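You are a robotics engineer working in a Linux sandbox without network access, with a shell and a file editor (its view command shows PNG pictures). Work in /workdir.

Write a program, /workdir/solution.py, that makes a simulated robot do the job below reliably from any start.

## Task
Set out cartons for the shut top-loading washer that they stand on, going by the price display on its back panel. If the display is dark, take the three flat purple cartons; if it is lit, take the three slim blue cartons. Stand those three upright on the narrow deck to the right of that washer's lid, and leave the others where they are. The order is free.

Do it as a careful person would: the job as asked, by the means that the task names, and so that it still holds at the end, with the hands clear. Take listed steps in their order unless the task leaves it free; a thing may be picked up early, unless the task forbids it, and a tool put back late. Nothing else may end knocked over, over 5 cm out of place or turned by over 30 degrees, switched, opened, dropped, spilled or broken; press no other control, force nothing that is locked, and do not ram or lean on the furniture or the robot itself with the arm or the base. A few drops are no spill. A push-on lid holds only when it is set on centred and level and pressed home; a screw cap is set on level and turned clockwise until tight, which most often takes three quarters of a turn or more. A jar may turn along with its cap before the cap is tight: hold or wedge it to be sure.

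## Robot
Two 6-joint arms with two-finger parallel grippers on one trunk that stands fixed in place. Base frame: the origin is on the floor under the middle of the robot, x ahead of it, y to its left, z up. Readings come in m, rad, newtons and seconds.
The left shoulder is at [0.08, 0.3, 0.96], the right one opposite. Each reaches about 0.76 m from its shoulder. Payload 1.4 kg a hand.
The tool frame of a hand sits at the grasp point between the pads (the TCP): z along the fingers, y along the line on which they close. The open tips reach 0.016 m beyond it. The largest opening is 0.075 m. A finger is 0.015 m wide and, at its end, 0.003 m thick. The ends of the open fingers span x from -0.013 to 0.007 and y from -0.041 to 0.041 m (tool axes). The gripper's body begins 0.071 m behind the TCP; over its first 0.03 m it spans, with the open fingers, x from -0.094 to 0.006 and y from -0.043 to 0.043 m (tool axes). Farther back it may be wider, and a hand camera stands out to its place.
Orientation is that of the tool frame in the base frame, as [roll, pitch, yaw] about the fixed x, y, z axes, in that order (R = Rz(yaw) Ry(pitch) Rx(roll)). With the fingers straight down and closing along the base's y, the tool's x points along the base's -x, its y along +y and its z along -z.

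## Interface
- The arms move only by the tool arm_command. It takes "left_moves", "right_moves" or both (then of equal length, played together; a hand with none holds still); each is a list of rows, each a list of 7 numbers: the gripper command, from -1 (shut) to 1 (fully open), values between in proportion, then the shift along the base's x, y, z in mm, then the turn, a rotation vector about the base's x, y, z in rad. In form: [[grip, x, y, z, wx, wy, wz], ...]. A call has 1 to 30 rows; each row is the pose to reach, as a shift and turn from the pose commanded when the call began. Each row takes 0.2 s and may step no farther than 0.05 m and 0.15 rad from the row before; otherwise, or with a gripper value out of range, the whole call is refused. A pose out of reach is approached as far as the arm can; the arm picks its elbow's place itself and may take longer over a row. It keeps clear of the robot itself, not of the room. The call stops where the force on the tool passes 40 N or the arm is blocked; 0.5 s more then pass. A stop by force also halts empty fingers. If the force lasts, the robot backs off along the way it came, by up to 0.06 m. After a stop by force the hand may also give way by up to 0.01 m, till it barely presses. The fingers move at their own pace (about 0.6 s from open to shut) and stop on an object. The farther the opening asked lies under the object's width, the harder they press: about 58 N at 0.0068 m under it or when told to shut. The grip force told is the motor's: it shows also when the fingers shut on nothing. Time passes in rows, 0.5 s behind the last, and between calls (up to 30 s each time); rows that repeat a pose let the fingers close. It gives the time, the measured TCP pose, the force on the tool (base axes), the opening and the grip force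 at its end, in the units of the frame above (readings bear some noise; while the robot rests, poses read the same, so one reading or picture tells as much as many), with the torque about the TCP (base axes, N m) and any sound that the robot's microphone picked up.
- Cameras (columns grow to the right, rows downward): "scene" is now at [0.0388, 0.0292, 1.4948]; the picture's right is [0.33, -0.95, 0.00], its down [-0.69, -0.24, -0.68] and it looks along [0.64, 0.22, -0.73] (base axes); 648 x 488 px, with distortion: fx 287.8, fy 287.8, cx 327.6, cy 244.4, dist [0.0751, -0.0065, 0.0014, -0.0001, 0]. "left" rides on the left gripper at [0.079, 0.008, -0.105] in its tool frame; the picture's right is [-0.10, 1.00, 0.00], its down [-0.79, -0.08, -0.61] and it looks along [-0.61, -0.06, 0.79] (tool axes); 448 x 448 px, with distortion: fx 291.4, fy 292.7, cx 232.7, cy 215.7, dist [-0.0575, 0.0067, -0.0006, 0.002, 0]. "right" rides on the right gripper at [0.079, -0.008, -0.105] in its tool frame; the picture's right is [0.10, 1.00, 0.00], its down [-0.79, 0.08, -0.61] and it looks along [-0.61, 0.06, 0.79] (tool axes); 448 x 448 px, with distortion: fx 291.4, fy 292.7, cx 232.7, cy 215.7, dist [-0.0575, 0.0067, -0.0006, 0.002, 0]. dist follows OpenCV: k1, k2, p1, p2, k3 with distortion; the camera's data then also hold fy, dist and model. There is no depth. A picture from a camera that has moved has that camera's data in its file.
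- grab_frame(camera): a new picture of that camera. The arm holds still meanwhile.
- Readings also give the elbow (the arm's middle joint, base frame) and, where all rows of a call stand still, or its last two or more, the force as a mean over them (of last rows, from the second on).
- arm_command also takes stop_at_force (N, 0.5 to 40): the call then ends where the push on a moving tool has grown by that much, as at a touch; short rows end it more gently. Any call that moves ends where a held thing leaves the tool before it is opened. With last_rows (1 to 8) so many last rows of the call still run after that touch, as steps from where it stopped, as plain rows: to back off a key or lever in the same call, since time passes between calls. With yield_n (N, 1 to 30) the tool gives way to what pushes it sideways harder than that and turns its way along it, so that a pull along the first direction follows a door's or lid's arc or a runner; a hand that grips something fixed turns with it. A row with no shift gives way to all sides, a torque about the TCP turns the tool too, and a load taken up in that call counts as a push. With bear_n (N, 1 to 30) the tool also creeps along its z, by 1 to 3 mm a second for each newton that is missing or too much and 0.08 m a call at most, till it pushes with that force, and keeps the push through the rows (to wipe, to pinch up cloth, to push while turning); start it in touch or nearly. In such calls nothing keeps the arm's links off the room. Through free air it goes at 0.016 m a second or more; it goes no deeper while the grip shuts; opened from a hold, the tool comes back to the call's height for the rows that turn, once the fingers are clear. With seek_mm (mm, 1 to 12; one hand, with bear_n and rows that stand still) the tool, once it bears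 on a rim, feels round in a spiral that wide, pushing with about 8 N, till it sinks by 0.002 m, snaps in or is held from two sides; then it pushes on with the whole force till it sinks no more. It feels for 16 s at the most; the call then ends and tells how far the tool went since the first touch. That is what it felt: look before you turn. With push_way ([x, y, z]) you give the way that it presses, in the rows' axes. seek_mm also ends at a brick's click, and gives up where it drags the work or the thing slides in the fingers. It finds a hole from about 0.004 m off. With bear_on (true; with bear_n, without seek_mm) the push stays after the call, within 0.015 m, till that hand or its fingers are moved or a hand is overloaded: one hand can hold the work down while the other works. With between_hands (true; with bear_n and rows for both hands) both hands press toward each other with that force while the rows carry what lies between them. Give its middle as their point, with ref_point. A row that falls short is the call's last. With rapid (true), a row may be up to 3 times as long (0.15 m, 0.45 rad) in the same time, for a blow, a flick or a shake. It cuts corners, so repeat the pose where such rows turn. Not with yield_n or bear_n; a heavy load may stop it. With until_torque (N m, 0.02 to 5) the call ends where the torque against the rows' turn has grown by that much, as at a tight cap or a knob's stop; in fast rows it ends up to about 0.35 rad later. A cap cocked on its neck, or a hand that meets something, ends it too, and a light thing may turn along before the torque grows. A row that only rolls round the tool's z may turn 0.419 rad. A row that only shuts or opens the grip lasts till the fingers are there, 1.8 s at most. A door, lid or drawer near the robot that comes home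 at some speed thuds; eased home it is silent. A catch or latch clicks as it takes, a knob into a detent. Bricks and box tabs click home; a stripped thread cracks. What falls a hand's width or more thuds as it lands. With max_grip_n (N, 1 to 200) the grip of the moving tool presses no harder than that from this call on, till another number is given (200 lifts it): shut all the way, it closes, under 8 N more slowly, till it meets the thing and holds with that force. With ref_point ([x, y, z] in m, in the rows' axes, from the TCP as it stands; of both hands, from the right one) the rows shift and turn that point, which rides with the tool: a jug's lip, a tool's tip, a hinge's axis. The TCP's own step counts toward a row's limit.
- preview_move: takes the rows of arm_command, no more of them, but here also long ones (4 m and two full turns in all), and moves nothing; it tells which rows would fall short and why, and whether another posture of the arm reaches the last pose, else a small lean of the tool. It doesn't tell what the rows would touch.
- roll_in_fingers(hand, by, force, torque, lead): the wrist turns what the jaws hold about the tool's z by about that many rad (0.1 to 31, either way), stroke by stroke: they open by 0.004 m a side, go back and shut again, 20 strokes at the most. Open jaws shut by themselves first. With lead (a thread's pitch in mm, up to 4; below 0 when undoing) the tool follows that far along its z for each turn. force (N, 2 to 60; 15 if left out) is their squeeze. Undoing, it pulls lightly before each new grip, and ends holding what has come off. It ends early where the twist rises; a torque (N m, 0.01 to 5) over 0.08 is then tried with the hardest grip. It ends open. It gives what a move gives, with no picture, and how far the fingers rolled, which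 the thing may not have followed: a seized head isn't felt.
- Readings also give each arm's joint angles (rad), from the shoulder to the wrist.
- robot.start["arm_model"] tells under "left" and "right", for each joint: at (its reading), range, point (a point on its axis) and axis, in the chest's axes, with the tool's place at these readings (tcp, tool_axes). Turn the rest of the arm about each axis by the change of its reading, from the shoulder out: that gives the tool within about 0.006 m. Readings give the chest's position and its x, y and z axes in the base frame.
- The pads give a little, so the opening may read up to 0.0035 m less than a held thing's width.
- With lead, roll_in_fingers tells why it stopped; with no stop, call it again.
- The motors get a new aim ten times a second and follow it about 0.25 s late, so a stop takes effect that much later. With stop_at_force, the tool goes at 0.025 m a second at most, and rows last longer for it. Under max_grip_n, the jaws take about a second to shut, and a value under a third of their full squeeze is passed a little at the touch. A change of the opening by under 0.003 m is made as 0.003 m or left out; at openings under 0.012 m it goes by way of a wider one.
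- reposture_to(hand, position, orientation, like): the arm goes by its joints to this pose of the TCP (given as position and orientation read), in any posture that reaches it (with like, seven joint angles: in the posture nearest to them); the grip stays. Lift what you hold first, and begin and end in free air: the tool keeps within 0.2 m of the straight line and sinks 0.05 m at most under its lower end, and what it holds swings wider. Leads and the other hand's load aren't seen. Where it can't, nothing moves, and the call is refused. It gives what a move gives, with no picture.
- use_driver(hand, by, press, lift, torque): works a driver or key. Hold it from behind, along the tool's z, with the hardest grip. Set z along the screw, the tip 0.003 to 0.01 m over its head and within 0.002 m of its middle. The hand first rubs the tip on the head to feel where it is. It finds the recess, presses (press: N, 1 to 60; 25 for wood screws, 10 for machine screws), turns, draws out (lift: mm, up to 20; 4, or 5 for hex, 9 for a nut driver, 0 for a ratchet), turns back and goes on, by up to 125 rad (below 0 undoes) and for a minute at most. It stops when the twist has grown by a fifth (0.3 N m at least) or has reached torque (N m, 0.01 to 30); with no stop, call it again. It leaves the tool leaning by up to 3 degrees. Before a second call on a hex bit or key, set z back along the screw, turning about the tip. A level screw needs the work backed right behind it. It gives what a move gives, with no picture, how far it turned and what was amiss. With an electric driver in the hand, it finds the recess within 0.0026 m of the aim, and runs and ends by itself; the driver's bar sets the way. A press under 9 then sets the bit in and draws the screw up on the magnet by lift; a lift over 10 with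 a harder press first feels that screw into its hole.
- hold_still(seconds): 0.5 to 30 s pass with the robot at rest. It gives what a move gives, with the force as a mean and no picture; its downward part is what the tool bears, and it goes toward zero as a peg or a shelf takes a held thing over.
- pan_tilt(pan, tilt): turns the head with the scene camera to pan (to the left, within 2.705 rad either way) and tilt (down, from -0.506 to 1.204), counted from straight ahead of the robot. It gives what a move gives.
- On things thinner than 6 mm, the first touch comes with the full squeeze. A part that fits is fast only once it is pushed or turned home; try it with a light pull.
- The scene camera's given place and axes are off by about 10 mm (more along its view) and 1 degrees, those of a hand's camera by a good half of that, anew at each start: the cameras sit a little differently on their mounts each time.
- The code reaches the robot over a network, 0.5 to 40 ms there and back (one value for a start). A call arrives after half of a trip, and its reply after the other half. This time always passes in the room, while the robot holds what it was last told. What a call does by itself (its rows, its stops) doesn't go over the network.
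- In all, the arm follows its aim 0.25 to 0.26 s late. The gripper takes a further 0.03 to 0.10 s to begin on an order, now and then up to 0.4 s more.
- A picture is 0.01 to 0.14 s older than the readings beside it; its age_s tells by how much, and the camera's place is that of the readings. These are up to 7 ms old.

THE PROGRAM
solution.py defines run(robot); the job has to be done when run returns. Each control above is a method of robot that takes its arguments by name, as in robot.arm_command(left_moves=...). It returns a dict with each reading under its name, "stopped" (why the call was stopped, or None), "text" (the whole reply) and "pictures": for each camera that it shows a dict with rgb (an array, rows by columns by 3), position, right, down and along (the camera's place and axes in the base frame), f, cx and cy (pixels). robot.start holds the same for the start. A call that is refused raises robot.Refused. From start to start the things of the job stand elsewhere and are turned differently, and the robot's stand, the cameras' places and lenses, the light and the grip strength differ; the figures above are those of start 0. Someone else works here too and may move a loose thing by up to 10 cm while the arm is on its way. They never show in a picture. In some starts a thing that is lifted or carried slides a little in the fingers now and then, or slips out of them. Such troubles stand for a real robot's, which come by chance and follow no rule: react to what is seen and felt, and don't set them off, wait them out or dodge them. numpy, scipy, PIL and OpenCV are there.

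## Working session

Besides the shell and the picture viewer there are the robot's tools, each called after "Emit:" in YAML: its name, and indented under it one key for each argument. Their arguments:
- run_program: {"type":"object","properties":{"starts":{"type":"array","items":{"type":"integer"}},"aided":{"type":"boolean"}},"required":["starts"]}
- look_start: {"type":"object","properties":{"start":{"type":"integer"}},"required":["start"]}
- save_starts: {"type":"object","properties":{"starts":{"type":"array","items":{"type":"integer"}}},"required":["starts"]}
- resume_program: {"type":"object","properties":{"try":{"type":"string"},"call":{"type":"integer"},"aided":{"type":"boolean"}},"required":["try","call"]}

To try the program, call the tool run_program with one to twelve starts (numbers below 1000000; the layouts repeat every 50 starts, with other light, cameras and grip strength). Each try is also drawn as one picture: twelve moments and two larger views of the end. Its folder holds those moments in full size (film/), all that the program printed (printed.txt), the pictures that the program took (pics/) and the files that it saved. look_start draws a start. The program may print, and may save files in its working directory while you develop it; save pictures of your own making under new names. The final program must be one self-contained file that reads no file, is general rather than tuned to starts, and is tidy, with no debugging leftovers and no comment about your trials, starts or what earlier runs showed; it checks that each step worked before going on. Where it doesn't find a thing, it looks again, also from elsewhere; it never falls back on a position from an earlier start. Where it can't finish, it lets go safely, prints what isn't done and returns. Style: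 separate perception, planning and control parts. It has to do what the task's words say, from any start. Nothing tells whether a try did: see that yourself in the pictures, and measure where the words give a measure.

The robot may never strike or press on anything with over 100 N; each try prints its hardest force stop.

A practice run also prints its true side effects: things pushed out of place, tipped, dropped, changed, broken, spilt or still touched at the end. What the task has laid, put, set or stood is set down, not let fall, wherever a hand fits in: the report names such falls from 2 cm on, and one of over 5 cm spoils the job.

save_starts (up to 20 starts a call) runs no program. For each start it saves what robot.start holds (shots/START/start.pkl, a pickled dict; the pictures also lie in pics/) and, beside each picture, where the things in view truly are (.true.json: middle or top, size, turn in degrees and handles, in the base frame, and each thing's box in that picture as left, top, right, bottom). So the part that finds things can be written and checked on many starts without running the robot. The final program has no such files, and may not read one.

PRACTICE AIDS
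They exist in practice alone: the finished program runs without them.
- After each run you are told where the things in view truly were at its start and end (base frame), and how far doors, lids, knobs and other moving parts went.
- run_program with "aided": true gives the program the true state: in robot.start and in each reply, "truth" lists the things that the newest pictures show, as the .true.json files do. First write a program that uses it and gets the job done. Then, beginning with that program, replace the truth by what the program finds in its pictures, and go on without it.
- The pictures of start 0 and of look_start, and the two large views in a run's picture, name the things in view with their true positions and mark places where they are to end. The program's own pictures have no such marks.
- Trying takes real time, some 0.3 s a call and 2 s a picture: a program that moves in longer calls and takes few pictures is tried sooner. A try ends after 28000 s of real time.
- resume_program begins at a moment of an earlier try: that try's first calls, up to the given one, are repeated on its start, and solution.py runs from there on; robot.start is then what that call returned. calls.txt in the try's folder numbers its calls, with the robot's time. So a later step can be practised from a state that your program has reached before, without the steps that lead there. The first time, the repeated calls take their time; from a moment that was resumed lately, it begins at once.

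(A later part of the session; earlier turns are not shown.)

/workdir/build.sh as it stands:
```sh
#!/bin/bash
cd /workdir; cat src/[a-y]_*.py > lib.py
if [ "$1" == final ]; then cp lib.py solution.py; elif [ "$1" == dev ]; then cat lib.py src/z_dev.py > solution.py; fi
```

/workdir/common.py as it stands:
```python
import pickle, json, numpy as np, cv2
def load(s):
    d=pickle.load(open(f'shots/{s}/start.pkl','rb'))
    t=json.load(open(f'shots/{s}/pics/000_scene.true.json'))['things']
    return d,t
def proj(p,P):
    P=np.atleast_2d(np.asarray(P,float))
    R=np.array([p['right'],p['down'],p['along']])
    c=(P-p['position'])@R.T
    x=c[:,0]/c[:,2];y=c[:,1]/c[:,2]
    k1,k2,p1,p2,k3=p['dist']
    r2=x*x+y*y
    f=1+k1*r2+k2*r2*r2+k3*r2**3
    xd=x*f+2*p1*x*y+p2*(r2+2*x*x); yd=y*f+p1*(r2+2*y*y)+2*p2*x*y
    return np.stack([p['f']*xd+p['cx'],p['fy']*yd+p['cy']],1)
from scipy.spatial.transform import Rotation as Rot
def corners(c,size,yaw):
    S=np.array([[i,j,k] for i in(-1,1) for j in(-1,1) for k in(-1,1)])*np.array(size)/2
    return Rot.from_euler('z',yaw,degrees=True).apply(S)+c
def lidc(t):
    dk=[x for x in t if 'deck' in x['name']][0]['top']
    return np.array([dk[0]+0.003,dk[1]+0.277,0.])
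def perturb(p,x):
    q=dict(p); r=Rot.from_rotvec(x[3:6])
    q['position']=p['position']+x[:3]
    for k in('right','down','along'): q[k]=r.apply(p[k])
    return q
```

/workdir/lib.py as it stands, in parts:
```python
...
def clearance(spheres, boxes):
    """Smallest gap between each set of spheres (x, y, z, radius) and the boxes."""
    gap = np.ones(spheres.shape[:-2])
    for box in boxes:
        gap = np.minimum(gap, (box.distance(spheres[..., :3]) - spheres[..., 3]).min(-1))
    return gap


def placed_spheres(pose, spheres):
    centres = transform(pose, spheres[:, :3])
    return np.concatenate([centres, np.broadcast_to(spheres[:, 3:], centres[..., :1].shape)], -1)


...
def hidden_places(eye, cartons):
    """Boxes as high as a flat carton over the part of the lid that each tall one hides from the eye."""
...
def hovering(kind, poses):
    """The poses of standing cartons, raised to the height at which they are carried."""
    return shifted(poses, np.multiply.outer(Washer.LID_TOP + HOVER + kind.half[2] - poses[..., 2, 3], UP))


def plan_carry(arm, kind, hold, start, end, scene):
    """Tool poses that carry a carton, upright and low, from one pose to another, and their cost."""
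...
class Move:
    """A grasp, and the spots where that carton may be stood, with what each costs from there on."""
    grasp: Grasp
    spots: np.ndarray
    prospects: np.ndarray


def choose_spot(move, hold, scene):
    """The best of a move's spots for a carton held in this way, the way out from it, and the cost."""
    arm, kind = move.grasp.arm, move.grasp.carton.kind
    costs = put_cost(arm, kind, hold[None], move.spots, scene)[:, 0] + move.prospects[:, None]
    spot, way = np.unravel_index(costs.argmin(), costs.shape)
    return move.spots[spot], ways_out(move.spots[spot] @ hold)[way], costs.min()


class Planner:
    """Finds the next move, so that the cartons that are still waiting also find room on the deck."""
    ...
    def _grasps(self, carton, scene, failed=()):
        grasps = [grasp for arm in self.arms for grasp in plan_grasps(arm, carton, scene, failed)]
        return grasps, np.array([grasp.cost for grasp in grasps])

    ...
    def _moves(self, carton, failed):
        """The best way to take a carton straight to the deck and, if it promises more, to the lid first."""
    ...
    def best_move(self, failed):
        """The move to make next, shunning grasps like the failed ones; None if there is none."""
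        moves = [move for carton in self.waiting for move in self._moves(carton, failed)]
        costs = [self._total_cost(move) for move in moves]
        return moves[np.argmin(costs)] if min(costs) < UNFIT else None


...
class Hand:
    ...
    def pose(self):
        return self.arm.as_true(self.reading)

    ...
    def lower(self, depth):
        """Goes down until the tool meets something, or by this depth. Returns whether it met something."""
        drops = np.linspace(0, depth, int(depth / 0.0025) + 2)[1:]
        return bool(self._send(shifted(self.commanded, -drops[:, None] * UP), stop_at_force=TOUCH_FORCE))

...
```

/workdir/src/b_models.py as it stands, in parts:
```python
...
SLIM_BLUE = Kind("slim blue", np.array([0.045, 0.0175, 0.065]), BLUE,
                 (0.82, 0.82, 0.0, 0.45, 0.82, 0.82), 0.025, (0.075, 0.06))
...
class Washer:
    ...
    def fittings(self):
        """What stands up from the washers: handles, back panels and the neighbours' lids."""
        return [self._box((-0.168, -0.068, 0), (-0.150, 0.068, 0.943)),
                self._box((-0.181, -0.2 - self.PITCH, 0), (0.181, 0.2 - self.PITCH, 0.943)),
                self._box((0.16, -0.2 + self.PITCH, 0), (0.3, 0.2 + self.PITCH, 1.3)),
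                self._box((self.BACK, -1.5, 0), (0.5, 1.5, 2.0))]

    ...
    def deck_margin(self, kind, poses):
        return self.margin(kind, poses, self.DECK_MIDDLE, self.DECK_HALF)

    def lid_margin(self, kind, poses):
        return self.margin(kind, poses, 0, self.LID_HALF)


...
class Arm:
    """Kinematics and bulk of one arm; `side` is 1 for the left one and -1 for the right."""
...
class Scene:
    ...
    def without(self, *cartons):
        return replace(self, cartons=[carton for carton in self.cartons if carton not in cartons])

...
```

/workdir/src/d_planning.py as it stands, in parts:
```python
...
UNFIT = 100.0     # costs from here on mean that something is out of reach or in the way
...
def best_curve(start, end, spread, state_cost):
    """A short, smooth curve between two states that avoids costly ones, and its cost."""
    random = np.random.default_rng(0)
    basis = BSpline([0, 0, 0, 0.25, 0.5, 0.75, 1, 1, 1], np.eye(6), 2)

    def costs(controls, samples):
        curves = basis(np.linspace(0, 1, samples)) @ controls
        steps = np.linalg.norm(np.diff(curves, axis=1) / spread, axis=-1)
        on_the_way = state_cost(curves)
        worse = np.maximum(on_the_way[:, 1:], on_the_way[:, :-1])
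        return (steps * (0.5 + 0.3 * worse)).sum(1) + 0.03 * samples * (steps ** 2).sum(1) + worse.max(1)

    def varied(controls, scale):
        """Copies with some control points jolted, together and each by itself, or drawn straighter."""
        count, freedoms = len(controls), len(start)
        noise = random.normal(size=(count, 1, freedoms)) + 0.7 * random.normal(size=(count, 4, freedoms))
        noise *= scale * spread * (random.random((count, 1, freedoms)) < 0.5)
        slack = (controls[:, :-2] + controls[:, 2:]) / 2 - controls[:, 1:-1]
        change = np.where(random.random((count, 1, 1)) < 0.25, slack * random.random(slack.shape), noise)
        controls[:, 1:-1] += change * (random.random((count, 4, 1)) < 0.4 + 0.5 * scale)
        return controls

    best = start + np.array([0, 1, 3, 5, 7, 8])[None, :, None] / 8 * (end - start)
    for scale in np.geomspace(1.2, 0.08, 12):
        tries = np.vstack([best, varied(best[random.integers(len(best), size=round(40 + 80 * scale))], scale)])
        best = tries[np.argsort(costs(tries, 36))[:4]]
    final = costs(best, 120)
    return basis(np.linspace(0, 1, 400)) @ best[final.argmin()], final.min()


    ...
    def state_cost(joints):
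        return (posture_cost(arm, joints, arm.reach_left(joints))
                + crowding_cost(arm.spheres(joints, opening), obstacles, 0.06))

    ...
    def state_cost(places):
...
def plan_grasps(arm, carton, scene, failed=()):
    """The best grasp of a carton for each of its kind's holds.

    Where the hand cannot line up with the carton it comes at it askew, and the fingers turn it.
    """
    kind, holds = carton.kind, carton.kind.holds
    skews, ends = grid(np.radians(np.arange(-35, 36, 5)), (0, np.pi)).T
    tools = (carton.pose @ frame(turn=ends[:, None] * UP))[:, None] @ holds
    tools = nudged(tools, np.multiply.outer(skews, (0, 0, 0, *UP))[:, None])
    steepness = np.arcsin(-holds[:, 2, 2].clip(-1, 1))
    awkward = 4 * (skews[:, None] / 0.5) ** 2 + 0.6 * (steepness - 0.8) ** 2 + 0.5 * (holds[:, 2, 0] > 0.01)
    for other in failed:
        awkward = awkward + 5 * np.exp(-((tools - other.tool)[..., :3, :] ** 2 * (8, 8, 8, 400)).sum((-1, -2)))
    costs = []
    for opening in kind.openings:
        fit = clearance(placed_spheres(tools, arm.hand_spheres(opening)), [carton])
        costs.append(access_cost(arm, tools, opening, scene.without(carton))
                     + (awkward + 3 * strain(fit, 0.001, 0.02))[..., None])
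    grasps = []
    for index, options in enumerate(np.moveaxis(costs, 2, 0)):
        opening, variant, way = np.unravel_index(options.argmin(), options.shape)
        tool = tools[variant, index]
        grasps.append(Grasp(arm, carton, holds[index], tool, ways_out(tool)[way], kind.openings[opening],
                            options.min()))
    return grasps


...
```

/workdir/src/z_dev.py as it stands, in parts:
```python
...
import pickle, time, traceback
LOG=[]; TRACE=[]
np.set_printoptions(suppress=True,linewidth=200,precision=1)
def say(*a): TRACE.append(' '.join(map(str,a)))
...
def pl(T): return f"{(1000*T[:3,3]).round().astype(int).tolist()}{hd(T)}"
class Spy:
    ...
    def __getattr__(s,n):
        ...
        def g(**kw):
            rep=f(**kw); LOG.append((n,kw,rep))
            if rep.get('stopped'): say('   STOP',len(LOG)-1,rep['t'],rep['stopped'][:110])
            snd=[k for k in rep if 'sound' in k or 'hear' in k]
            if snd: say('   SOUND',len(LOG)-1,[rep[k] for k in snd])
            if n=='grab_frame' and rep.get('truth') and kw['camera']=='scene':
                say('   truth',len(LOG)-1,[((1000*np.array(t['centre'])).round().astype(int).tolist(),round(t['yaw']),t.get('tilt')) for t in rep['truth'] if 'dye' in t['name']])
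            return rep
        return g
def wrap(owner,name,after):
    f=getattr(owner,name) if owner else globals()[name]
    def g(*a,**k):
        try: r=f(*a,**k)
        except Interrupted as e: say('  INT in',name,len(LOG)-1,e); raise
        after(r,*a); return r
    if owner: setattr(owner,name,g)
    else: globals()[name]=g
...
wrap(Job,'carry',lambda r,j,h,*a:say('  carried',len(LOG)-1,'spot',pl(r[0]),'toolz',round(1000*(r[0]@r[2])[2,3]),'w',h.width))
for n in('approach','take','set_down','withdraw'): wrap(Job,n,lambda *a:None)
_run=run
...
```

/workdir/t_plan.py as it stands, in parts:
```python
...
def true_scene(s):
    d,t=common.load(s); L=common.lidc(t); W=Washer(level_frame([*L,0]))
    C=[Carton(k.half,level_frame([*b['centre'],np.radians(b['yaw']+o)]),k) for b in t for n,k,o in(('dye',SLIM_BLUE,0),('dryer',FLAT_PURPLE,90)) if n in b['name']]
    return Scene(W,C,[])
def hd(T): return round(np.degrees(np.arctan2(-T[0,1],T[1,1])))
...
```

```bash
cd /workdir; export OMP_NUM_THREADS=1; ./build.sh; (python t_plan.py $(seq 0 24) > w/plan_a.txt 2>&1 &) ; python t_plan.py $(seq 25 49) > w/plan_b.txt 2>&1; sleep 20; cat w/plan_a.txt w/plan_b.txt
```

```text
0 L[0.61 0.21] | r d10 sk-15 p1.7 [100   0]0 q0.1 c6 h2 r5 | l d20 sk-10n p2.5 [-40   0]0 q0.0 c11 h34 r5 | l d20 sk5 p0.4 [-160    0]-90 q0.3 c4 h0 r5 15s
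1 L[0.56 0.21] | l d50 sk0n p2.6 [-120    0]-15 q0.3 c2 h0 r5 | l d60 sk0n p3.2 [-85 157]0 q0.6 c4 h0 r5 | r d20 sk0 p0.1 [120   0]15 q0.3 c6 h85 r8 | l d20 sk0 p0.1 [0 0]-75 q0.4 c4 h0 r6 16s
2 L[0.56 0.26] | r d20 sk0 p0.1 [100   0]0 q0.0 c2 h0 r6 | l d30 sk0 p0.0 [-40   0]0 q0.0 c2 h0 r6 | l d40 sk0 p0.0 [-160    0]-90 q0.0 c5 h6 r4 12s
3 L[0.66 0.16] | r d10 sk5 p0.7 [100   0]15 q0.1 c9 h23 r6 | l d10 sk0 p0.4 [-40   0]-15 q0.1 c7 h0 r7 | l d20 sk0 p0.1 [-160    0]-90 q0.5 c10 h27 r5 11s
4 L[0.61 0.21] | l d30 sk0 p0.0 [-120  117]0 q0.0 c7 h0 r5 | r d10 sk-10 p1.3 [100   0]0 q0.1 c8 h26 r5 | r d30 sk0 p0.0 [-40   0]0 q0.0 c7 h25 r7 | l d30 sk0 p0.0 [-160    0]-90 q0.0 c8 h0 r4 22s
5 L[0.61 0.16] | r d20 sk0 p0.1 [100   0]0 q0.0 c8 h30 r7 | l d20 sk5n p2.0 [-40   0]-15 q0.0 c8 h14 r6 | l d30 sk-10 p0.8 [-160    0]-90 q0.0 c14 h38 r7 14s
6 L[0.66 0.21] | r d10 sk0 p0.2 [100   0]15 q0.8 c11 h23 r5 | l d10 sk5u p0.8 [-40   0]0 q0.1 c8 h10 r4 | l d20 sk0 p0.1 [-160    0]-90 q0.5 c10 h0 r4 12s
7 L[0.56 0.21] | l d10 sk10u p1.6 [100   0]-15 q0.1 c6 h38 r4 NO PLAN 8s
8 L[0.66 0.06] | r d10 sk-20u p4.5 [120 -10]0 q0.1 c14 h1 r6 NO PLAN 6s
9 L[0.61 0.21] | r d10 sk5 p0.5 [100   0]0 q0.1 c3 h0 r7 NO PLAN 7s
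10 L[0.56 0.26] | r d20 sk5n p1.6 [100   0]0 q0.0 c2 h0 r8 | l d20 sk10 p1.3 [-40   0]0 q0.0 c2 h0 r6 NO PLAN 11s
11 L[0.66 0.21] | l d30 sk-5 p0.2 [-160    0]-75 q1.1 c13 h0 r5 | l d10 sk10n p4.0 [-120  397]-30 q0.0 c8 h25 r6 | l d10 sk0 p0.2 [-120  397]-60 q1.7 c6 h0 r4 | l d20 sk5 p0.3 [-120  397]-60 q2.0 c2 h0 r5 | l d20 sk5 p0.3 [-120  397]-60 q2.0 c2 h0 r5 | l d20 sk5 p0.3 [-120  397]-60 q2.0 c2 h0 r5 36s
12 L[0.66 0.21] | l d40 sk0 p0.0 [-120  117]0 q0.0 c6 h0 r5 | r d10 sk0 p0.2 [100   0]15 q0.8 c8 h22 r7 | l d20 sk5nu p3.0 [-40   0]-15 q0.0 c8 h0 r4 | l d20 sk0 p0.1 [-160    0]-90 q0.5 c12 h0 r4 25s
13 L[0.61 0.21] | r d10 sk0 p0.5 [100   0]0 q0.1 c8 h4 r8 | l d30 sk0 p0.0 [-40   0]-15 q0.0 c7 h0 r5 | l d30 sk0 p0.0 [-160    0]-90 q0.0 c10 h0 r5 13s
14 L[0.61 0.16] | r d20 sk0 p0.1 [100   0]0 q0.0 c8 h24 r6 | l d50 sk0n p3.0 [-85 157]-30 q0.3 c7 h0 r6 | l d20 sk0 p0.1 [-40   0]-15 q0.0 c7 h0 r6 NO PLAN 16s
15 L[0.56 0.06] | r d30 sk0 p0.0 [120 -10]0 q0.0 c8 h23 r7 | r d20 sk0 p0.2 [-20   0]0 q0.0 c11 h35 r9 | l d20 sk0 p0.2 [-140    0]-90 q0.2 c8 h0 r5 14s
16 L[0.56 0.21] | r d20 sk0 p0.1 [120   0]15 q0.0 c4 h0 r6 | l d10 sk15 p2.3 [-20   0]0 q0.1 c3 h0 r7 | l d20 sk-20u p2.9 [-140    0]-90 q0.2 c6 h0 r5 14s
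17 L[0.56 0.26] | r d20 sk0 p0.1 [100   0]0 q0.0 c4 h0 r6 | r d20 sk0 p0.1 [-40   0]0 q0.0 c4 h0 r6 | l d40 sk0 p0.0 [-160    0]-90 q0.0 c7 h0 r3 15s
18 L[0.66 0.26] | r d10 sk0 p0.2 [80  0]15 q0.8 c9 h26 r7 | l d30 sk10 p0.7 [-60   0]-15 q0.0 c7 h0 r5 | l d40 sk0 p0.0 [-160    0]-75 q1.5 c11 h34 r3 16s
19 L[0.61 0.11] | r d20 sk0 p0.1 [120 -10]0 q0.0 c9 h23 r5 | r d20 sk-5 p0.6 [-20   0]15 q0.0 c11 h35 r7 | l d30 sk0 p0.0 [-140    0]-45 q0.5 c7 h0 r5 15s
20 L[0.61 0.11] | r d20 sk-5n p2.9 [100 -10]0 q0.0 c7 h2 r5 | l d10 sk0 p0.3 [-40   0]-15 q0.1 c7 h8 r5 | l d20 sk0 p0.1 [-160    0]-90 q0.5 c10 h0 r4 13s
21 L[0.56 0.21] | r d30 sk0 p0.0 [100   0]15 q0.0 c4 h0 r6 | l d10 sk10u p1.6 [-40   0]0 q0.1 c3 h0 r5 | l d30 sk0u p0.4 [-160    0]-90 q0.0 c8 h6 r4 12s
25 L[0.66 0.16] | r d10 sk0 p0.5 [100   0]15 q0.1 c13 h25 r8 | r d10 sk5 p1.0 [-40   0]0 q0.1 c9 h16 r6 | l d20 sk-15 p2.6 [-160    0]-90 q0.5 c12 h36 r6 12s
26 L[0.61 0.16] | r d20 sk0 p0.3 [100 -20]0 q0.0 c8 h24 r6 NO PLAN 7s
27 L[0.61 0.16] | r d20 sk0 p0.1 [100   0]0 q0.0 c10 h22 r7 | l d20 sk0 p1.2 [-40   0]-15 q0.0 c7 h0 r6 | l d30 sk0 p0.0 [-160    0]-90 q0.0 c11 h34 r5 13s
28 L[0.61 0.21] | r d20 sk0 p0.1 [100   0]15 q0.1 c8 h0 r5 | l d20 sk0 p0.1 [-40   0]0 q0.0 c14 h20 r6 | l d20 sk-25 p5.9 [-160    0]-90 q0.3 c13 h0 r8 10s
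29 L[0.66 0.16] | r d10 sk0 p0.2 [100   0]15 q0.1 c8 h25 r5 | l d10 sk10n p4.6 [-40   0]-15 q0.1 c8 h6 r7 | l d20 sk0 p0.1 [-160    0]-90 q0.5 c10 h0 r6 11s
30 L[0.66 0.06] | r d10 sk0 p0.2 [120   0]15 q0.2 c8 h25 r6 | r d20 sk0 p0.1 [-20   0]15 q0.0 c9 h26 r7 | l d10 sk0 p0.2 [-140    0]-45 q0.6 c14 h34 r6 10s
31 L[0.61 0.21] | l d10 sk5 p0.4 [80  0]-15 q1.0 c8 h43 r4 | l d20 sk5 p0.3 [-60   0]-15 q0.0 c12 h136 r5 NO PLAN 11s
32 L[0.61 0.16] | r d10 sk20u p4.1 [100   0]0 q0.1 c9 h26 r8 | l d20 sk0 p0.2 [-40   0]-15 q0.0 c8 h0 r5 | l d20 sk25 p4.4 [-160    0]-90 q0.3 c9 h0 r5 14s
33 L[0.61 0.11] | l d30 sk0 p0.0 [-120  117]0 q0.0 c12 h34 r5 | r d20 sk0 p0.1 [100 -10]0 q0.0 c8 h23 r7 | l d20 sk-10 p0.9 [-40   0]-30 q0.4 c7 h0 r5 | l d10 sk5 p0.5 [-140    0]-60 q1.2 c8 h7 r5 17s
34 L[0.56 0.16] | r d30 sk-5 p0.3 [100   0]0 q0.0 c5 h0 r5 | r d20 sk0 p0.1 [-40   0]0 q0.0 c3 h0 r5 | l d40 sk0 p0.0 [-160    0]-90 q0.0 c6 h5 r5 12s
35 L[0.66 0.21] | r d10 sk0 p0.2 [100   0]15 q0.8 c8 h30 r6 | l d10 sk-5 p0.5 [-40   0]0 q0.1 c7 h0 r7 | l d20 sk0 p0.1 [-160    0]-90 q0.5 c18 h35 r6 10s
36 L[0.66 0.16] | r d10 sk0 p0.3 [100   0]15 q0.1 c10 h2 r6 | l d10 sk0 p0.2 [-40   0]-15 q0.1 c9 h23 r6 | l d10 sk30 p7.6 [-160    0]-75 q1.9 c10 h10 r5 10s
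37 L[0.56 0.06] | r d30 sk0n p0.7 [120 -10]0 q0.0 c9 h6 r6 | r d30 sk0 p0.0 [-20   0]0 q0.0 c8 h0 r5 | l d20 sk15 p1.5 [-140    0]-90 q0.2 c8 h0 r5 12s
38 L[0.61 0.21] | r d10 sk0 p0.3 [120 -10]0 q0.1 c9 h4 r5 | r d10 sk-15 p2.4 [0 0]0 q1.3 c8 h0 r5 | r d10 sk0 p0.4 [-120    0]0 q1.3 c12 h28 r6 13s
39 L[0.61 0.16] | r d10 sk-30 p6.3 [100   0]0 q0.1 c8 h26 r5 | l d20 sk0 p0.1 [-40   0]-15 q0.0 c12 h36 r4 | l d30 sk0 p0.0 [-160    0]-90 q0.0 c8 h0 r5 14s
40 L[0.56 0.16] | r d30 sk5n p3.2 [100   0]0 q0.0 c8 h0 r7 | l d10 sk30u p6.7 [-40   0]0 q0.1 c11 h27 r5 | r d30 sk0 p0.1 [-160    0]75 q0.0 c13 h22 r6 12s
41 L[0.61 0.21] | r d20 sk0 p0.1 [100   0]15 q0.1 c8 h0 r5 | r d10 sk-5 p0.5 [-40   0]0 q0.1 c3 h0 r6 | l d30 sk0 p0.0 [-160    0]-90 q0.0 c6 h35 r5 12s
42 L[0.61 0.21] | r d10 sk0 p0.4 [100   0]0 q0.1 c5 h0 r7 | l d20 sk0n p2.1 [-40   0]0 q0.0 c4 h0 r6 | l d30 sk0 p0.0 [-160    0]-90 q0.0 c4 h0 r4 12s
43 L[0.66 0.16] | r d10 sk15 p3.2 [100 -10]0 q0.2 c8 h27 r8 | r d20 sk0n p0.9 [-40   0]0 q0.0 c7 h0 r6 NO PLAN 11s
44 L[0.56 0.21] | r d30 sk0 p0.0 [100   0]15 q0.0 c6 h0 r6 | l d20 sk0 p0.2 [-40   0]0 q0.0 c2 h0 r7 | l d40 sk0 p0.0 [-160    0]-90 q0.0 c4 h23 r4 13s
45 L[0.61 0.16] | r d20 sk0 p0.1 [100   0]0 q0.0 c1 h0 r6 | r d10 sk-15 p3.2 [-40   0]0 q0.1 c5 h0 r6 | l d30 sk0 p0.0 [-160    0]-90 q0.0 c7 h4 r5 13s
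46 L[0.56 0.21] | r d30 sk0 p0.0 [100   0]15 q0.0 c3 h0 r5 | l d20 sk0n p0.6 [-40   0]0 q0.0 c6 h37 r5 | l d40 sk0 p0.0 [-160    0]-90 q0.0 c3 h0 r4 14s
47 L[0.56 0.26] | l d50 sk0 p0.6 [-120    0]-15 q0.0 c1 h0 r5 NO PLAN 9s
48 L[0.61 0.16] | r d20 sk0 p0.1 [100   0]0 q0.0 c9 h23 r5 | l d20 sk0 p0.5 [-40   0]-15 q0.0 c7 h0 r6 | l d30 sk0 p0.0 [-160    0]-90 q0.0 c11 h31 r4 17s
49 L[0.56 0.16] | r d30 sk0 p0.0 [100   0]0 q0.0 c8 h24 r6 | r d10 sk-15 p1.7 [-40   0]0 q0.1 c8 h0 r6 | l d40 sk0 p0.0 [-160    0]-90 q0.0 c11 h0 r5 17s
```

```bash
cd /workdir; export OMP_NUM_THREADS=1; cat w/plan_a.txt | tail -3; cat > t_why.py <<'E'
from t_plan import *
for s in map(int,sys.argv[1:]):
    sc=true_scene(s); arms=[Arm('left',1),Arm('right',-1)]
    print('==',s,sc.washer.pose[:2,3],[(c.kind.name[:4],(1000*c.pose[:2,3]).round().astype(int).tolist(),hd(c.pose)) for c in sc.cartons])
    for k in range(6):
        wait=[c for c in sc.cartons if c.kind is SLIM_BLUE and sc.washer.deck_margin(c.kind,c.pose)<0]
        if not wait: break
        sc=replace(sc,unseen=hidden_places(np.array([.04,.03,1.49]),wait) if len(sc.cartons)<6 else [])
        P=Planner(arms,sc,wait); m=P.best_move([])
        if m is None:
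            for c in wait:
                gs,picks=P._grasps(c,sc)
                print('  carton',c.pose[:2,3],hd(c.pose),'picks L',np.minimum(picks[:18],999).round(),'R',np.minimum(picks[18:],999).round())
                for mv in P._moves(c,[]):
                    g=mv.grasp; ar=sc.without(c); spot,way,cost=choose_spot(mv,g.hold,ar)
                    st,en=hovering(SLIM_BLUE,np.array([g.tool@np.linalg.inv(g.hold),spot])); r,cc=plan_carry(g.arm,SLIM_BLUE,g.hold,st,en,ar)
                    print('     ',g.arm.name,round(g.cost,1),round(cost,1),round(cc,1),'prospects',mv.prospects.min().round(1),spot[:3,3],hd(spot))
            break
        g=m.grasp; ar=sc.without(g.carton); spot,way,c=choose_spot(m,g.hold,ar)
        sc=replace(sc,cartons=ar.cartons+[replace(g.carton,pose=spot)])
E
(python t_why.py 7 8 9 10 > w/why_a.txt &) ; python t_why.py 14 26 31 43 47; cat w/why_a.txt
```

```text
21 L[0.56 0.21] | r d30 sk0 p0.0 [100   0]15 q0.0 c4 h0 r6 | l d10 sk10u p1.6 [-40   0]0 q0.1 c3 h0 r5 | l d30 sk0u p0.4 [-160    0]-90 q0.0 c8 h6 r4 12s
22 L[0.61 0.21] | r d20 sk0 p0.1 [100   0]15 q0.1 c2 h0 r7 | l d30 sk5 p0.4 [-40   0]-15 q0.0 c2 h0 r5 | l d20 sk20u p2.9 [-160    0]-90 q0.3 c4 h1 r4 12s
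23 L[0.66 0.26] | l d10 sk-5 p0.6 [60  0]-15 q0.8 c15 h141 r4 | l d30 sk15 p5.9 [-60   0]-15 q2.0 c9 h32 r8 NO PLAN 9s
== 14 [0.61 0.16] [('slim', [545, 20], 43), ('slim', [565, 141], -179), ('slim', [502, 219], 36), ('flat', [711, 280], 0), ('flat', [711, 170], 0)]
  carton [0.5  0.22] 36 picks L [  0.   0.   0.   0.   0.   2. 354. 999. 999. 283.   5.   2.   1.   2.   2. 291. 454. 999.] R [  0.   0. 356. 710. 999. 999. 999. 999. 999. 861. 651. 676. 745. 999. 999. 999. 999. 999.]
      left 0.0 2.2 717.9 prospects 0.0 [ 0.45 -0.12  0.97] -90
== 26 [0.61 0.16] [('slim', [554, -18], 10), ('slim', [505, 90], -30), ('slim', [610, 114], -115), ('flat', [728, 280], 0), ('flat', [728, 170], 0)]
  carton [0.51 0.09] -30 picks L [  0.   0.   0.   0.   0.   0. 908. 999. 999. 901. 712. 581. 501. 459. 443. 447. 867. 999.] R [  2.   4.   8. 440. 743. 999. 999. 999. 999. 483. 389. 265. 309. 452. 950. 999. 999. 999.]
      left 0.2 4.5 680.0 prospects 2.5 [ 0.59 -0.11  0.97] 0
  carton [0.61 0.11] -115 picks L [394. 414. 350. 612. 999. 999. 999. 999. 999. 351. 308. 321. 357. 717. 999. 999. 999. 999.] R [352. 329. 425. 780. 999. 999. 999. 999. 999. 794. 729. 678. 817. 999. 999. 999. 999. 999.]
      right 328.9 2.2 14.3 prospects 2.2 [ 0.57 -0.12  0.97] 0
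      left 307.5 17.3 4056.0 prospects 6.3 [0.49 0.28 0.98] 120
== 31 [0.61 0.21] [('slim', [498, 115], -51), ('slim', [584, 265], -64), ('slim', [477, 315], -43), ('flat', [680, 261], 0), ('flat', [680, 151], 0), ('flat', [680, 371], 0)]
  carton [0.5  0.12] -51 picks L [  1.   0.   0.   0.   0.   1. 842. 999. 999. 299.  10.   7.   6.   6. 214. 326. 546. 999.] R [356. 436. 561. 818. 999. 999. 999. 999. 999. 532. 425. 410. 721. 919. 999. 999. 999. 999.]
      left 0.0 4.4 690.3 prospects 0.0 [ 0.45 -0.07  0.97] -75
== 43 [0.66 0.16] [('slim', [558, -11], -43), ('slim', [614, 91], -152), ('slim', [556, 169], -6), ('flat', [730, 242], 0)]
  carton [0.56 0.17] -6 picks L [  0.   0.   0.   0.   0.   2. 999. 999. 999. 862. 651. 514. 435. 394. 380. 404. 999. 999.] R [  2.   6. 475. 823. 999. 999. 999. 999. 999. 834. 700. 724. 795. 999. 999. 999. 999. 999.]
      left 0.1 2.7 663.3 prospects 0.0 [ 0.5  -0.12  0.97] -90
== 47 [0.56 0.26] [('slim', [536, 124], -13), ('slim', [435, 209], -78), ('slim', [623, 223], 89), ('flat', [703, 270], 0), ('flat', [703, 380], 0), ('flat', [703, 160], 0)]
  carton [0.43 0.21] -78 picks L [  4.   1.   1.   1.   2.   4. 250. 880. 583. 211.   2.   1.   1.   2.   3. 248. 354. 526.] R [  1.   3.  12. 440. 799. 999. 999. 999. 999. 633. 500. 467. 478. 678. 999. 999. 999. 999.]
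      left 0.6 10.9 690.6 prospects 9.8 [ 0.68 -0.02  0.97] -15
  carton [0.62 0.22] 89 picks L [  5.   6.  10. 515. 999. 999. 999. 999. 999. 352. 309.   8. 258. 580. 976. 999. 999. 999.] R [538. 802. 999. 999. 999. 999. 999. 999. 999. 999. 999. 999. 999. 999. 999. 999. 999. 999.]
      left 4.8 4.7 781.8 prospects 3.9 [ 0.68 -0.02  0.97] -15
== 7 [0.56 0.21] [('slim', [431, 123], 7), ('slim', [458, 207], 166), ('slim', [566, 271], -75), ('flat', [668, 330], 0), ('flat', [668, 220], 0), ('flat', [668, 110], 0)]
  carton [0.43 0.12] 7 picks L [  0.   0.   0.   0.   0.   1.   7. 986. 999.   8.   5.   4.   4.   4.   4. 260. 374. 571.] R [  0.   0.   0.   1.   7. 808. 999. 999. 999.   8.   5. 234.   6. 254. 494. 999. 999. 999.]
      right 0.1 2.2 615.4 prospects 2.2 [ 0.52 -0.07  0.97] 0
  carton [0.46 0.21] 166 picks L [  1.   1.   1.   1.   1.   1.   3. 952. 999. 901. 712. 585. 511. 477. 470. 482. 509. 558.] R [  6.  13. 411. 734. 999. 999. 999. 999. 999. 703. 562. 522. 612. 999. 999. 999. 999. 999.]
      left 0.6 2.2 637.5 prospects 2.2 [ 0.52 -0.07  0.97] 0
== 8 [0.66 0.06] [('slim', [555, 30], -17), ('slim', [687, -9], -13), ('slim', [524, 200], -104)]
  carton [0.56 0.03] -17 picks L [  0.   0.   0.   0.   2. 768. 999. 999. 999. 848. 629. 490. 409. 367. 434. 907. 999. 999.] R [  0.   0.   2.   7. 544. 999. 999. 999. 999. 515. 324. 282. 322. 460. 687. 999. 999. 999.]
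      right 0.3 4.3 684.1 prospects 2.7 [ 0.64 -0.22  0.97] 15
  carton [ 0.69 -0.01] -13 picks L [331. 348. 487. 843. 999. 999. 999. 999. 999. 870. 740. 756. 860. 999. 999. 999. 999. 999.] R [333. 329. 467. 822. 999. 999. 999. 999. 999. 858. 728. 748. 818. 999. 999. 999. 999. 999.]
      right 329.0 2.7 11.2 prospects 0.3 [ 0.66 -0.22  0.97] 0
== 9 [0.61 0.21] [('slim', [590, 117], 6), ('slim', [489, 259], -46), ('slim', [609, 329], 53), ('flat', [707, 220], 0), ('flat', [707, 330], 0), ('flat', [707, 110], 0)]
  carton [0.49 0.26] -46 picks L [  0.   0.   0.   0.   0.   1. 255. 999. 999.   4.   3.   2.   2.   3.   3. 279. 407. 999.] R [641. 917. 999. 999. 999. 999. 999. 999. 999. 999. 999. 999. 999. 999. 999. 999. 999. 999.]
      left 0.1 2.4 685.6 prospects 2.3 [ 0.57 -0.07  0.97] 0
  carton [0.61 0.33] 53 picks L [912. 353. 309. 319. 329. 792. 999. 999. 999. 207. 227. 262. 205. 274. 433. 849. 999. 999.] R [993. 999. 999. 999. 999. 999. 999. 999. 999. 999. 999. 999. 999. 999. 999. 999. 999. 999.]
      left 205.2 9.2 1520.2 prospects 2.2 [ 0.47 -0.07  0.97] -165
      left 205.2 13.8 1526.8 prospects 6.2 [0.49 0.09 0.98] -150
== 10 [0.56 0.26] [('slim', [512, 141], -171), ('slim', [485, 220], 178), ('slim', [445, 343], -122), ('flat', [691, 270], 0), ('flat', [691, 380], 0), ('flat', [691, 160], 0)]
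  carton [0.45 0.34] -122 picks L [  1.   0.   0.   0.   0.   2.  11. 509. 599. 252.   3.   1.   1.   1.   2. 249. 357. 519.] R [  6. 555. 875. 999. 999. 999. 999. 999. 999. 995. 939. 999. 999. 999. 999. 999. 999. 999.]
      left 0.0 2.2 701.5 prospects 0.0 [ 0.4  -0.02  0.97] -90
```

```bash
cd /workdir; export OMP_NUM_THREADS=1; python - <<'E'
import pickle,numpy as np
LOG,LOOKS=pickle.load(open('runs/010_start0/log.pkl','rb'))
print(LOG[0][2]['truth'])
for i in (23,25,26,27,28,31,35,36,37):
    n,kw,r=LOG[i]; print(i,n,[k for k in r if 'left' not in k and 'right' not in k]); print('   ',r['text'][:600] if i in(26,35) else '')
    print('   ',[(t['centre'],t['yaw'],t.get('tilt')) for t in r.get('truth',[]) if 'dye' in t['name']], r['right_force'], r['right_gripper_force'])
E
python - <<'E'
import os; os.chdir('/workdir')
import sys; sys.path.insert(0,'.')
from t_plan import *
G=[]
for s in range(50):
    sc=true_scene(s)
    for c in sc.cartons:
        if c.kind is SLIM_BLUE:
            sp=placed_spheres(c.pose,c.kind.spheres)
            G.append([clearance(sp,[o for o in sc.cartons if o is not c and o.kind is SLIM_BLUE]),clearance(sp,[o for o in sc.cartons if o.kind is not SLIM_BLUE]),clearance(sp,sc.washer.fittings()),sc.washer.lid_margin(c.kind,c.pose)])
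G=np.array(G)*1000
print(np.sort(G,0)[:14].T.round())
E
```

```text
[{'name': 'dye catcher box', 'centre': [0.51, 0.064, 0.984], 'size': [0.09, 0.035, 0.13], 'yaw': 108.0, 'tilt': 0, 'foot_top_z': [0.919, 1.049]}, {'name': 'washer five deck', 'top': [0.605, -0.07, 0.908], 'size': [0.12, 0.4], 'yaw': -90.0}, {'name': 'dye catcher box', 'centre': [0.587, 0.212, 0.984], 'size': [0.09, 0.035, 0.13], 'yaw': 108.0, 'tilt': 0, 'foot_top_z': [0.919, 1.049]}, {'name': 'dye catcher box', 'centre': [0.598, 0.33, 0.984], 'size': [0.09, 0.035, 0.13], 'yaw': -165.0, 'tilt': 0, 'foot_top_z': [0.919, 1.049]}, {'name': 'washer five lid', 'centre': [0.608, 0.207, 0.915], 'handles': [[0.449, 0.207, 0.937]], 'moves': 'turns', 'axis': [0.0, 1.0, 0.0], 'pivot': [0.792, 0.207, 0.915], 'now': -0.0, 'shut_open': [0.0, 99.0]}, {'name': 'washer six lid', 'centre': [0.608, -0.451, 0.915], 'handles': [[0.449, -0.451, 0.937]], 'moves': 'turns', 'axis': [0.0, 1.0, 0.0], 'pivot': [0.792, -0.451, 0.915], 'now': -0.0, 'shut_open': [0.0, 99.0]}, {'name': 'dryer sheet box', 'centre': [0.746, 0.33, 0.932], 'size': [0.07, 0.09, 0.026], 'yaw': -90.0, 'tilt': 0, 'foot_top_z': [0.919, 0.945]}, {'name': 'dryer sheet box', 'centre': [0.746, 0.22, 0.932], 'size': [0.07, 0.09, 0.026], 'yaw': -90.0, 'tilt': 0, 'foot_top_z': [0.919, 0.945]}]
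23 grab_frame ['stopped', 'text', 'taken', 'truth', 'pictures']
    
[[ 13.  14.  19.  20.  20.  20.  21.  21.  21.  22.  23.  23.  25.  25.]
 [ 13.  14.  15.  16.  16.  17.  17.  18.  21.  25.  26.  28.  29.  29.]
 [ -5.  -4.  -3.  -2.  -1.  -1.  -1.  -0.   0.   1.   2.   2.   3.   4.]
 [-13. -13. -12. -11. -11. -11.  -9.  -7.  -7.  -6.  -6.  -5.  -4.  -3.]]Traceback (most recent call last):
  File "<stdin>", line 6, in <module>
KeyError: 'right_force'
```

```bash
cd /workdir; export OMP_NUM_THREADS=1; python - <<'E'
import re
p='src/d_planning.py'; s=open(p).read()
s=s.replace('''    """A short, smooth curve between two states that avoids costly ones, and its cost."""
''','''    """A short, smooth curve between two states that avoids costly ones, and its cost.

    A start in a tight place is excused, as long as the curve leaves it without making matters worse.
    """
''')
s=s.replace('''        on_the_way = state_cost(curves)
''','''        on_the_way = state_cost(curves)
        leaving = np.linalg.norm((curves - start) / spread, axis=-1) < 0.3
        on_the_way -= leaving * np.minimum(on_the_way, on_the_way[:, :1] + 20) * (on_the_way[:, :1] >= UNFIT) * (on_the_way >= UNFIT)
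''')
s=s.replace("awkward = 4 * (skews[:, None] / 0.5) ** 2","awkward = 5 * np.abs(skews[:, None]) + 20 * skews[:, None] ** 2")
open(p,'w').write(s)
E
./build.sh; (python t_plan.py 7 8 9 10 11 14 > w/plan_a.txt 2>&1 &) ; python t_plan.py 23 26 31 43 47 36 40 > w/plan_b.txt 2>&1; sleep 10; cat w/plan_a.txt w/plan_b.txt
```

```text
7 L[0.56 0.21] | r d20 sk0 p0.1 [100   0]0 q0.0 c6 h0 r8 | l d10 sk10u p2.6 [-40   0]0 q0.1 c8 h28 r4 | l d40 sk0 p0.0 [-160    0]-90 q0.0 c8 h16 r5 12s
8 L[0.66 0.06] | r d10 sk0 p0.2 [120 -10]0 q0.1 c17 h75 r7 | r d20 sk-10 p2.9 [-20   0]15 q0.0 c12 h40 r6 | l d20 sk0 p1.8 [-140    0]-45 q0.7 c9 h0 r6 10s
9 L[0.61 0.21] | r d10 sk0 p0.5 [100   0]0 q0.1 c2 h0 r7 | l d20 sk0 p0.1 [-40   0]0 q0.0 c10 h44 r4 | l d30 sk0 p0.3 [-160    0]-90 q0.0 c9 h0 r6 10s
10 L[0.56 0.26] | l d10 sk0n p2.0 [100   0]0 q0.1 c2 h0 r8 | l d20 sk0n p1.4 [-40   0]0 q0.0 c2 h0 r6 | l d30 sk0 p0.0 [-160    0]-90 q0.0 c11 h11 r6 13s
11 L[0.66 0.21] | r d10 sk0n p1.1 [100   0]15 q0.8 c10 h0 r6 | l d10 sk15u p3.7 [-40   0]0 q0.1 c7 h5 r5 | l d30 sk0 p0.4 [-160    0]-75 q0.0 c12 h0 r6 14s
14 L[0.61 0.16] | r d20 sk0 p0.1 [100   0]0 q0.0 c8 h24 r6 | l d20 sk0n p1.8 [-40   0]-15 q0.0 c17 h77 r9 | l d30 sk0 p0.0 [-160    0]-90 q0.0 c9 h0 r5 15s
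23 L[0.66 0.26] | r d10 sk0 p0.5 [80  0]15 q0.8 c17 h75 r7 | l d20 sk0 p0.1 [-60   0]-15 q0.0 c10 h29 r4 | l d20 sk0 p0.3 [-160    0]-90 q2.1 c8 h0 r5 10s
26 L[0.61 0.16] | r d20 sk0 p0.3 [100 -20]0 q0.0 c8 h24 r6 | l d10 sk0 p0.2 [-20  10]0 q1.3 c15 h67 r6 | r d10 sk-5u p1.8 [-140  -20]0 q1.2 c8 h0 r6 12s
31 L[0.61 0.21] | l d10 sk0 p0.5 [80  0]-15 q1.0 c7 h37 r4 | l d30 sk0 p0.0 [-60   0]-15 q0.0 c7 h0 r5 | l d20 sk5 p0.7 [-160    0]-90 q2.1 c7 h0 r5 13s
43 L[0.66 0.16] | r d10 sk15 p4.8 [100 -10]0 q0.2 c8 h27 r8 | r d20 sk0n p0.9 [-40   0]0 q0.0 c7 h0 r6 | l d20 sk0 p0.1 [-160    0]-90 q0.5 c16 h73 r5 12s
47 L[0.56 0.26] | l d50 sk0 p0.6 [-120    0]-15 q0.0 c1 h0 r5 | l d10 sk25 p7.8 [120   0]-15 q0.6 c9 h31 r5 | l d20 sk5u p1.0 [0 0]-75 q0.4 c8 h22 r4 12s
36 L[0.66 0.16] | r d10 sk0 p0.3 [100   0]15 q0.1 c10 h2 r6 | l d10 sk0 p0.2 [-40   0]-15 q0.1 c9 h23 r6 | l d10 sk30 p11.3 [-160    0]-75 q1.9 c10 h10 r5 10s
40 L[0.56 0.16] | r d30 sk0n p3.3 [100   0]0 q0.0 c8 h0 r7 | l d10 sk30u p10.4 [-40   0]0 q0.1 c11 h27 r5 | r d30 sk0 p0.1 [-160    0]75 q0.0 c13 h22 r6 11s
```

```bash
cd /workdir; export OMP_NUM_THREADS=1; python - <<'E'
p='src/z_dev.py'; s=open(p).read()
s=s.replace('''            if n=='grab_frame' and rep.get('truth') and kw['camera']=='scene':
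                say('   truth',len(LOG)-1,[((1000*np.array(t['centre'])).round().astype(int).tolist(),round(t['yaw']),t.get('tilt')) for t in rep['truth'] if 'dye' in t['name']])
''','''            if n=='grab_frame' and rep.get('truth'):
                now=[(t['name'][:3],*(1000*np.array(t['centre'])).round().astype(int).tolist(),round(t['yaw']),t.get('tilt')) for t in rep['truth'] if 'box' in t['name']]
                new=[t for t in now if t not in SEEN]; SEEN.update(now)
                if new: say('   truth',len(LOG)-1,new)
            if n=='arm_command' and 'heard' in rep.get('text','').lower(): say('   HEARD',len(LOG)-1,rep['text'][-200:])
''').replace("LOG=[]; TRACE=[]","LOG=[]; TRACE=[]; SEEN=set()")
s=s.replace("for n in('approach'","""def on_hold(r,j,h,*a):
    c=h.pose@np.linalg.inv(r); say('  est',len(LOG)-1,pl(c),'tilt',np.degrees(c[2,:2]),'hold',r[:3,3]*1000,'w',h.width)
wrap(Job,'hold_of',on_hold)
for n in('approach'""")
s=s.replace("rep['stopped'][:110]","rep['stopped'][:170]")
open(p,'w').write(s)
E
./build.sh dev; python - <<'E'
import pickle
LOG,LOOKS=pickle.load(open('/workdir/runs/010_start0/log.pkl','rb'))
for i in (26,35,37):
    n,kw,r=LOG[i]; print(i,n,[k for k in r]); print('   ',r['text'][:1500])
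E
```

```text
26 arm_command ['stopped', 'text', 't', 'left_position', 'left_orientation', 'left_force', 'left_mean force', 'left_ft_torque', 'left_gripper_width', 'left_gripper_force', 'left_joint angles', 'left_elbow', 'right_position', 'right_orientation', 'right_force', 'right_mean force', 'right_ft_torque', 'right_gripper_width', 'right_gripper_force', 'right_joint angles', 'right_elbow', "right joints allow a turn about the tool's z of", 'chest position', 'chest axes', 'head pan, tilt', 'truth', 'pictures']
    t: 67.9
left_position: [0.2775, 0.5735, 1.0687]
left_orientation: [3.138, 0.646, -2.244]
left_force: [1.4, 0.8, 1.1]
left_mean force: [1.27, 0.34, 0.74]
left_ft_torque: [0.03, -0.02, 0.02]
left_gripper_width: 0.0749
left_gripper_force: 0.0
left_joint angles: [-0.899, -0.091, 0.0, 1.646, 0.941, 1.573, -0.002]
left_elbow: [0.0572, 0.2971, 1.2229]
right_position: [0.5122, 0.0524, 1.0246]
right_orientation: [2.976, 1.412, -1.672]
right_force: [-0.9, -1.5, -0.1]
right_mean force: [-1.23, -1.13, 0.47]
right_ft_torque: [-0.03, 0.0, 0.06]
right_gripper_width: 0.0342
right_gripper_force: 15.1
right_joint angles: [0.4, 0.686, 0.0, 1.278, 0.056, 0.367, -0.396]
right_elbow: [0.232, -0.227, 1.164]
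right joints allow a turn about the tool's z of: [2.443, -1.571]
chest position: [0.0002, -0.0001, 0.9599]
chest axes: [[1.0, 0.0, 0.0], [0.0, 1.0, 0.0], [0.0, 0.0, 1.0]]
head pan, tilt: [0.202, 0.723]
35 arm_command ['stopped', 'text', 't', 'left_position', 'left_orientation', 'left_force', 'left_ft_torque', 'left_gripper_width', 'left_gripper_force', 'left_joint angles', 'left_elbow', 'right_position', 'right_orientation', 'right_force', 'right_ft_torque', 'right_gripper_width', 'right_gripper_force', 'right_joint angles', 'right_elbow', "right joints allow a turn about the tool's z of", 'chest position', 'chest axes', 'head pan, tilt', 'stopped in row 7 (right hand)', 'truth', 'pictures']
    t: 84.6
left_position: [0.2777, 0.5733, 1.0686]
left_orientation: [3.138, 0.646, -2.246]
left_force: [0.8, -0.9, -0.7]
left_ft_torque: [0.03, -0.01, 0.01]
left_gripper_width: 0.0749
left_gripper_force: 0.1
left_joint angles: [-0.897, -0.091, 0.0, 1.646, 0.941, 1.574, -0.002]
left_elbow: [0.0572, 0.2971, 1.2229]
right_position: [0.6766, -0.0676, 1.0266]
right_orientation: [2.417, 1.438, 2.358]
right_force: [-1.7, -0.3, 0.1]
right_ft_torque: [-0.04, -0.01, -0.06]
right_gripper_width: 0.0342
right_gripper_force: 15.0
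right_joint angles: [0.48, 0.728, 0.0, 1.33, -0.372, 2.103, 0.147]
right_elbow: [0.234, -0.2089, 1.1569]
right joints allow a turn about the tool's z of: [1.92, -2.094]
chest position: [0.0002, -0.0001, 0.9599]
chest axes: [[1.0, 0.0, 0.0], [0.0, 1.0, 0.0], [0.0, 0.0, 1.0]]
head pan, tilt: [0.202, 0.723]
stopped in row 7 (right hand): the force on the tool changed by as much as was asked; the commanded pose now lies on the row's line, as far along as the tool got
37 arm_command ['stopped', 'text', 't', 'left_position', 'left_orientation', 'left_force', 'left_mean force', 'left_ft_torque', 'left_gripper_width', 'left_gripper_force', 'left_joint angles', 'left_elbow', 'right_position', 'right_orientation', 'right_force', 'right_mean force', 'right_ft_torque', 'right_gripper_width', 'right_gripper_force', 'right_joint angles', 'right_elbow', "right joints allow a turn about the tool's z of", 'chest position', 'chest axes', 'head pan, tilt', 'truth', 'pictures']
    t: 86.8
left_position: [0.2779, 0.5732, 1.0686]
left_orientation: [3.138, 0.646, -2.246]
left_force: [0.2, 0.0, -0.6]
left_mean force: [0.21, 0.05, 0.0]
left_ft_torque: [0.0, 0.0, -0.01]
left_gripper_width: 0.0749
left_gripper_force: 0.0
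left_joint angles: [-0.897, -0.091, 0.0, 1.646, 0.941, 1.574, -0.002]
left_elbow: [0.0572, 0.2971, 1.2229]
right_position: [0.6765, -0.0676, 1.0265]
right_orientation: [2.445, 1.441, 2.386]
right_force: [-3.1, -1.1, 0.1]
right_mean force: [-3.61, -1.85, -0.53]
right_ft_torque: [0.0, -0.02, 0.01]
right_gripper_width: 0.0602
right_gripper_force: 0.0
right_joint angles: [0.482, 0.728, 0.0, 1.33, -0.372, 2.103, 0.143]
right_elbow: [0.234, -0.2089, 1.1569]
right joints allow a turn about the tool's z of: [1.92, -2.094]
chest position: [0.0002, -0.0001, 0.9599]
chest axes: [[1.0, 0.0, 0.0], [0.0, 1.0, 0.0], [0.0, 0.0, 1.0]]
head pan, tilt: [0.202, 0.723]
```

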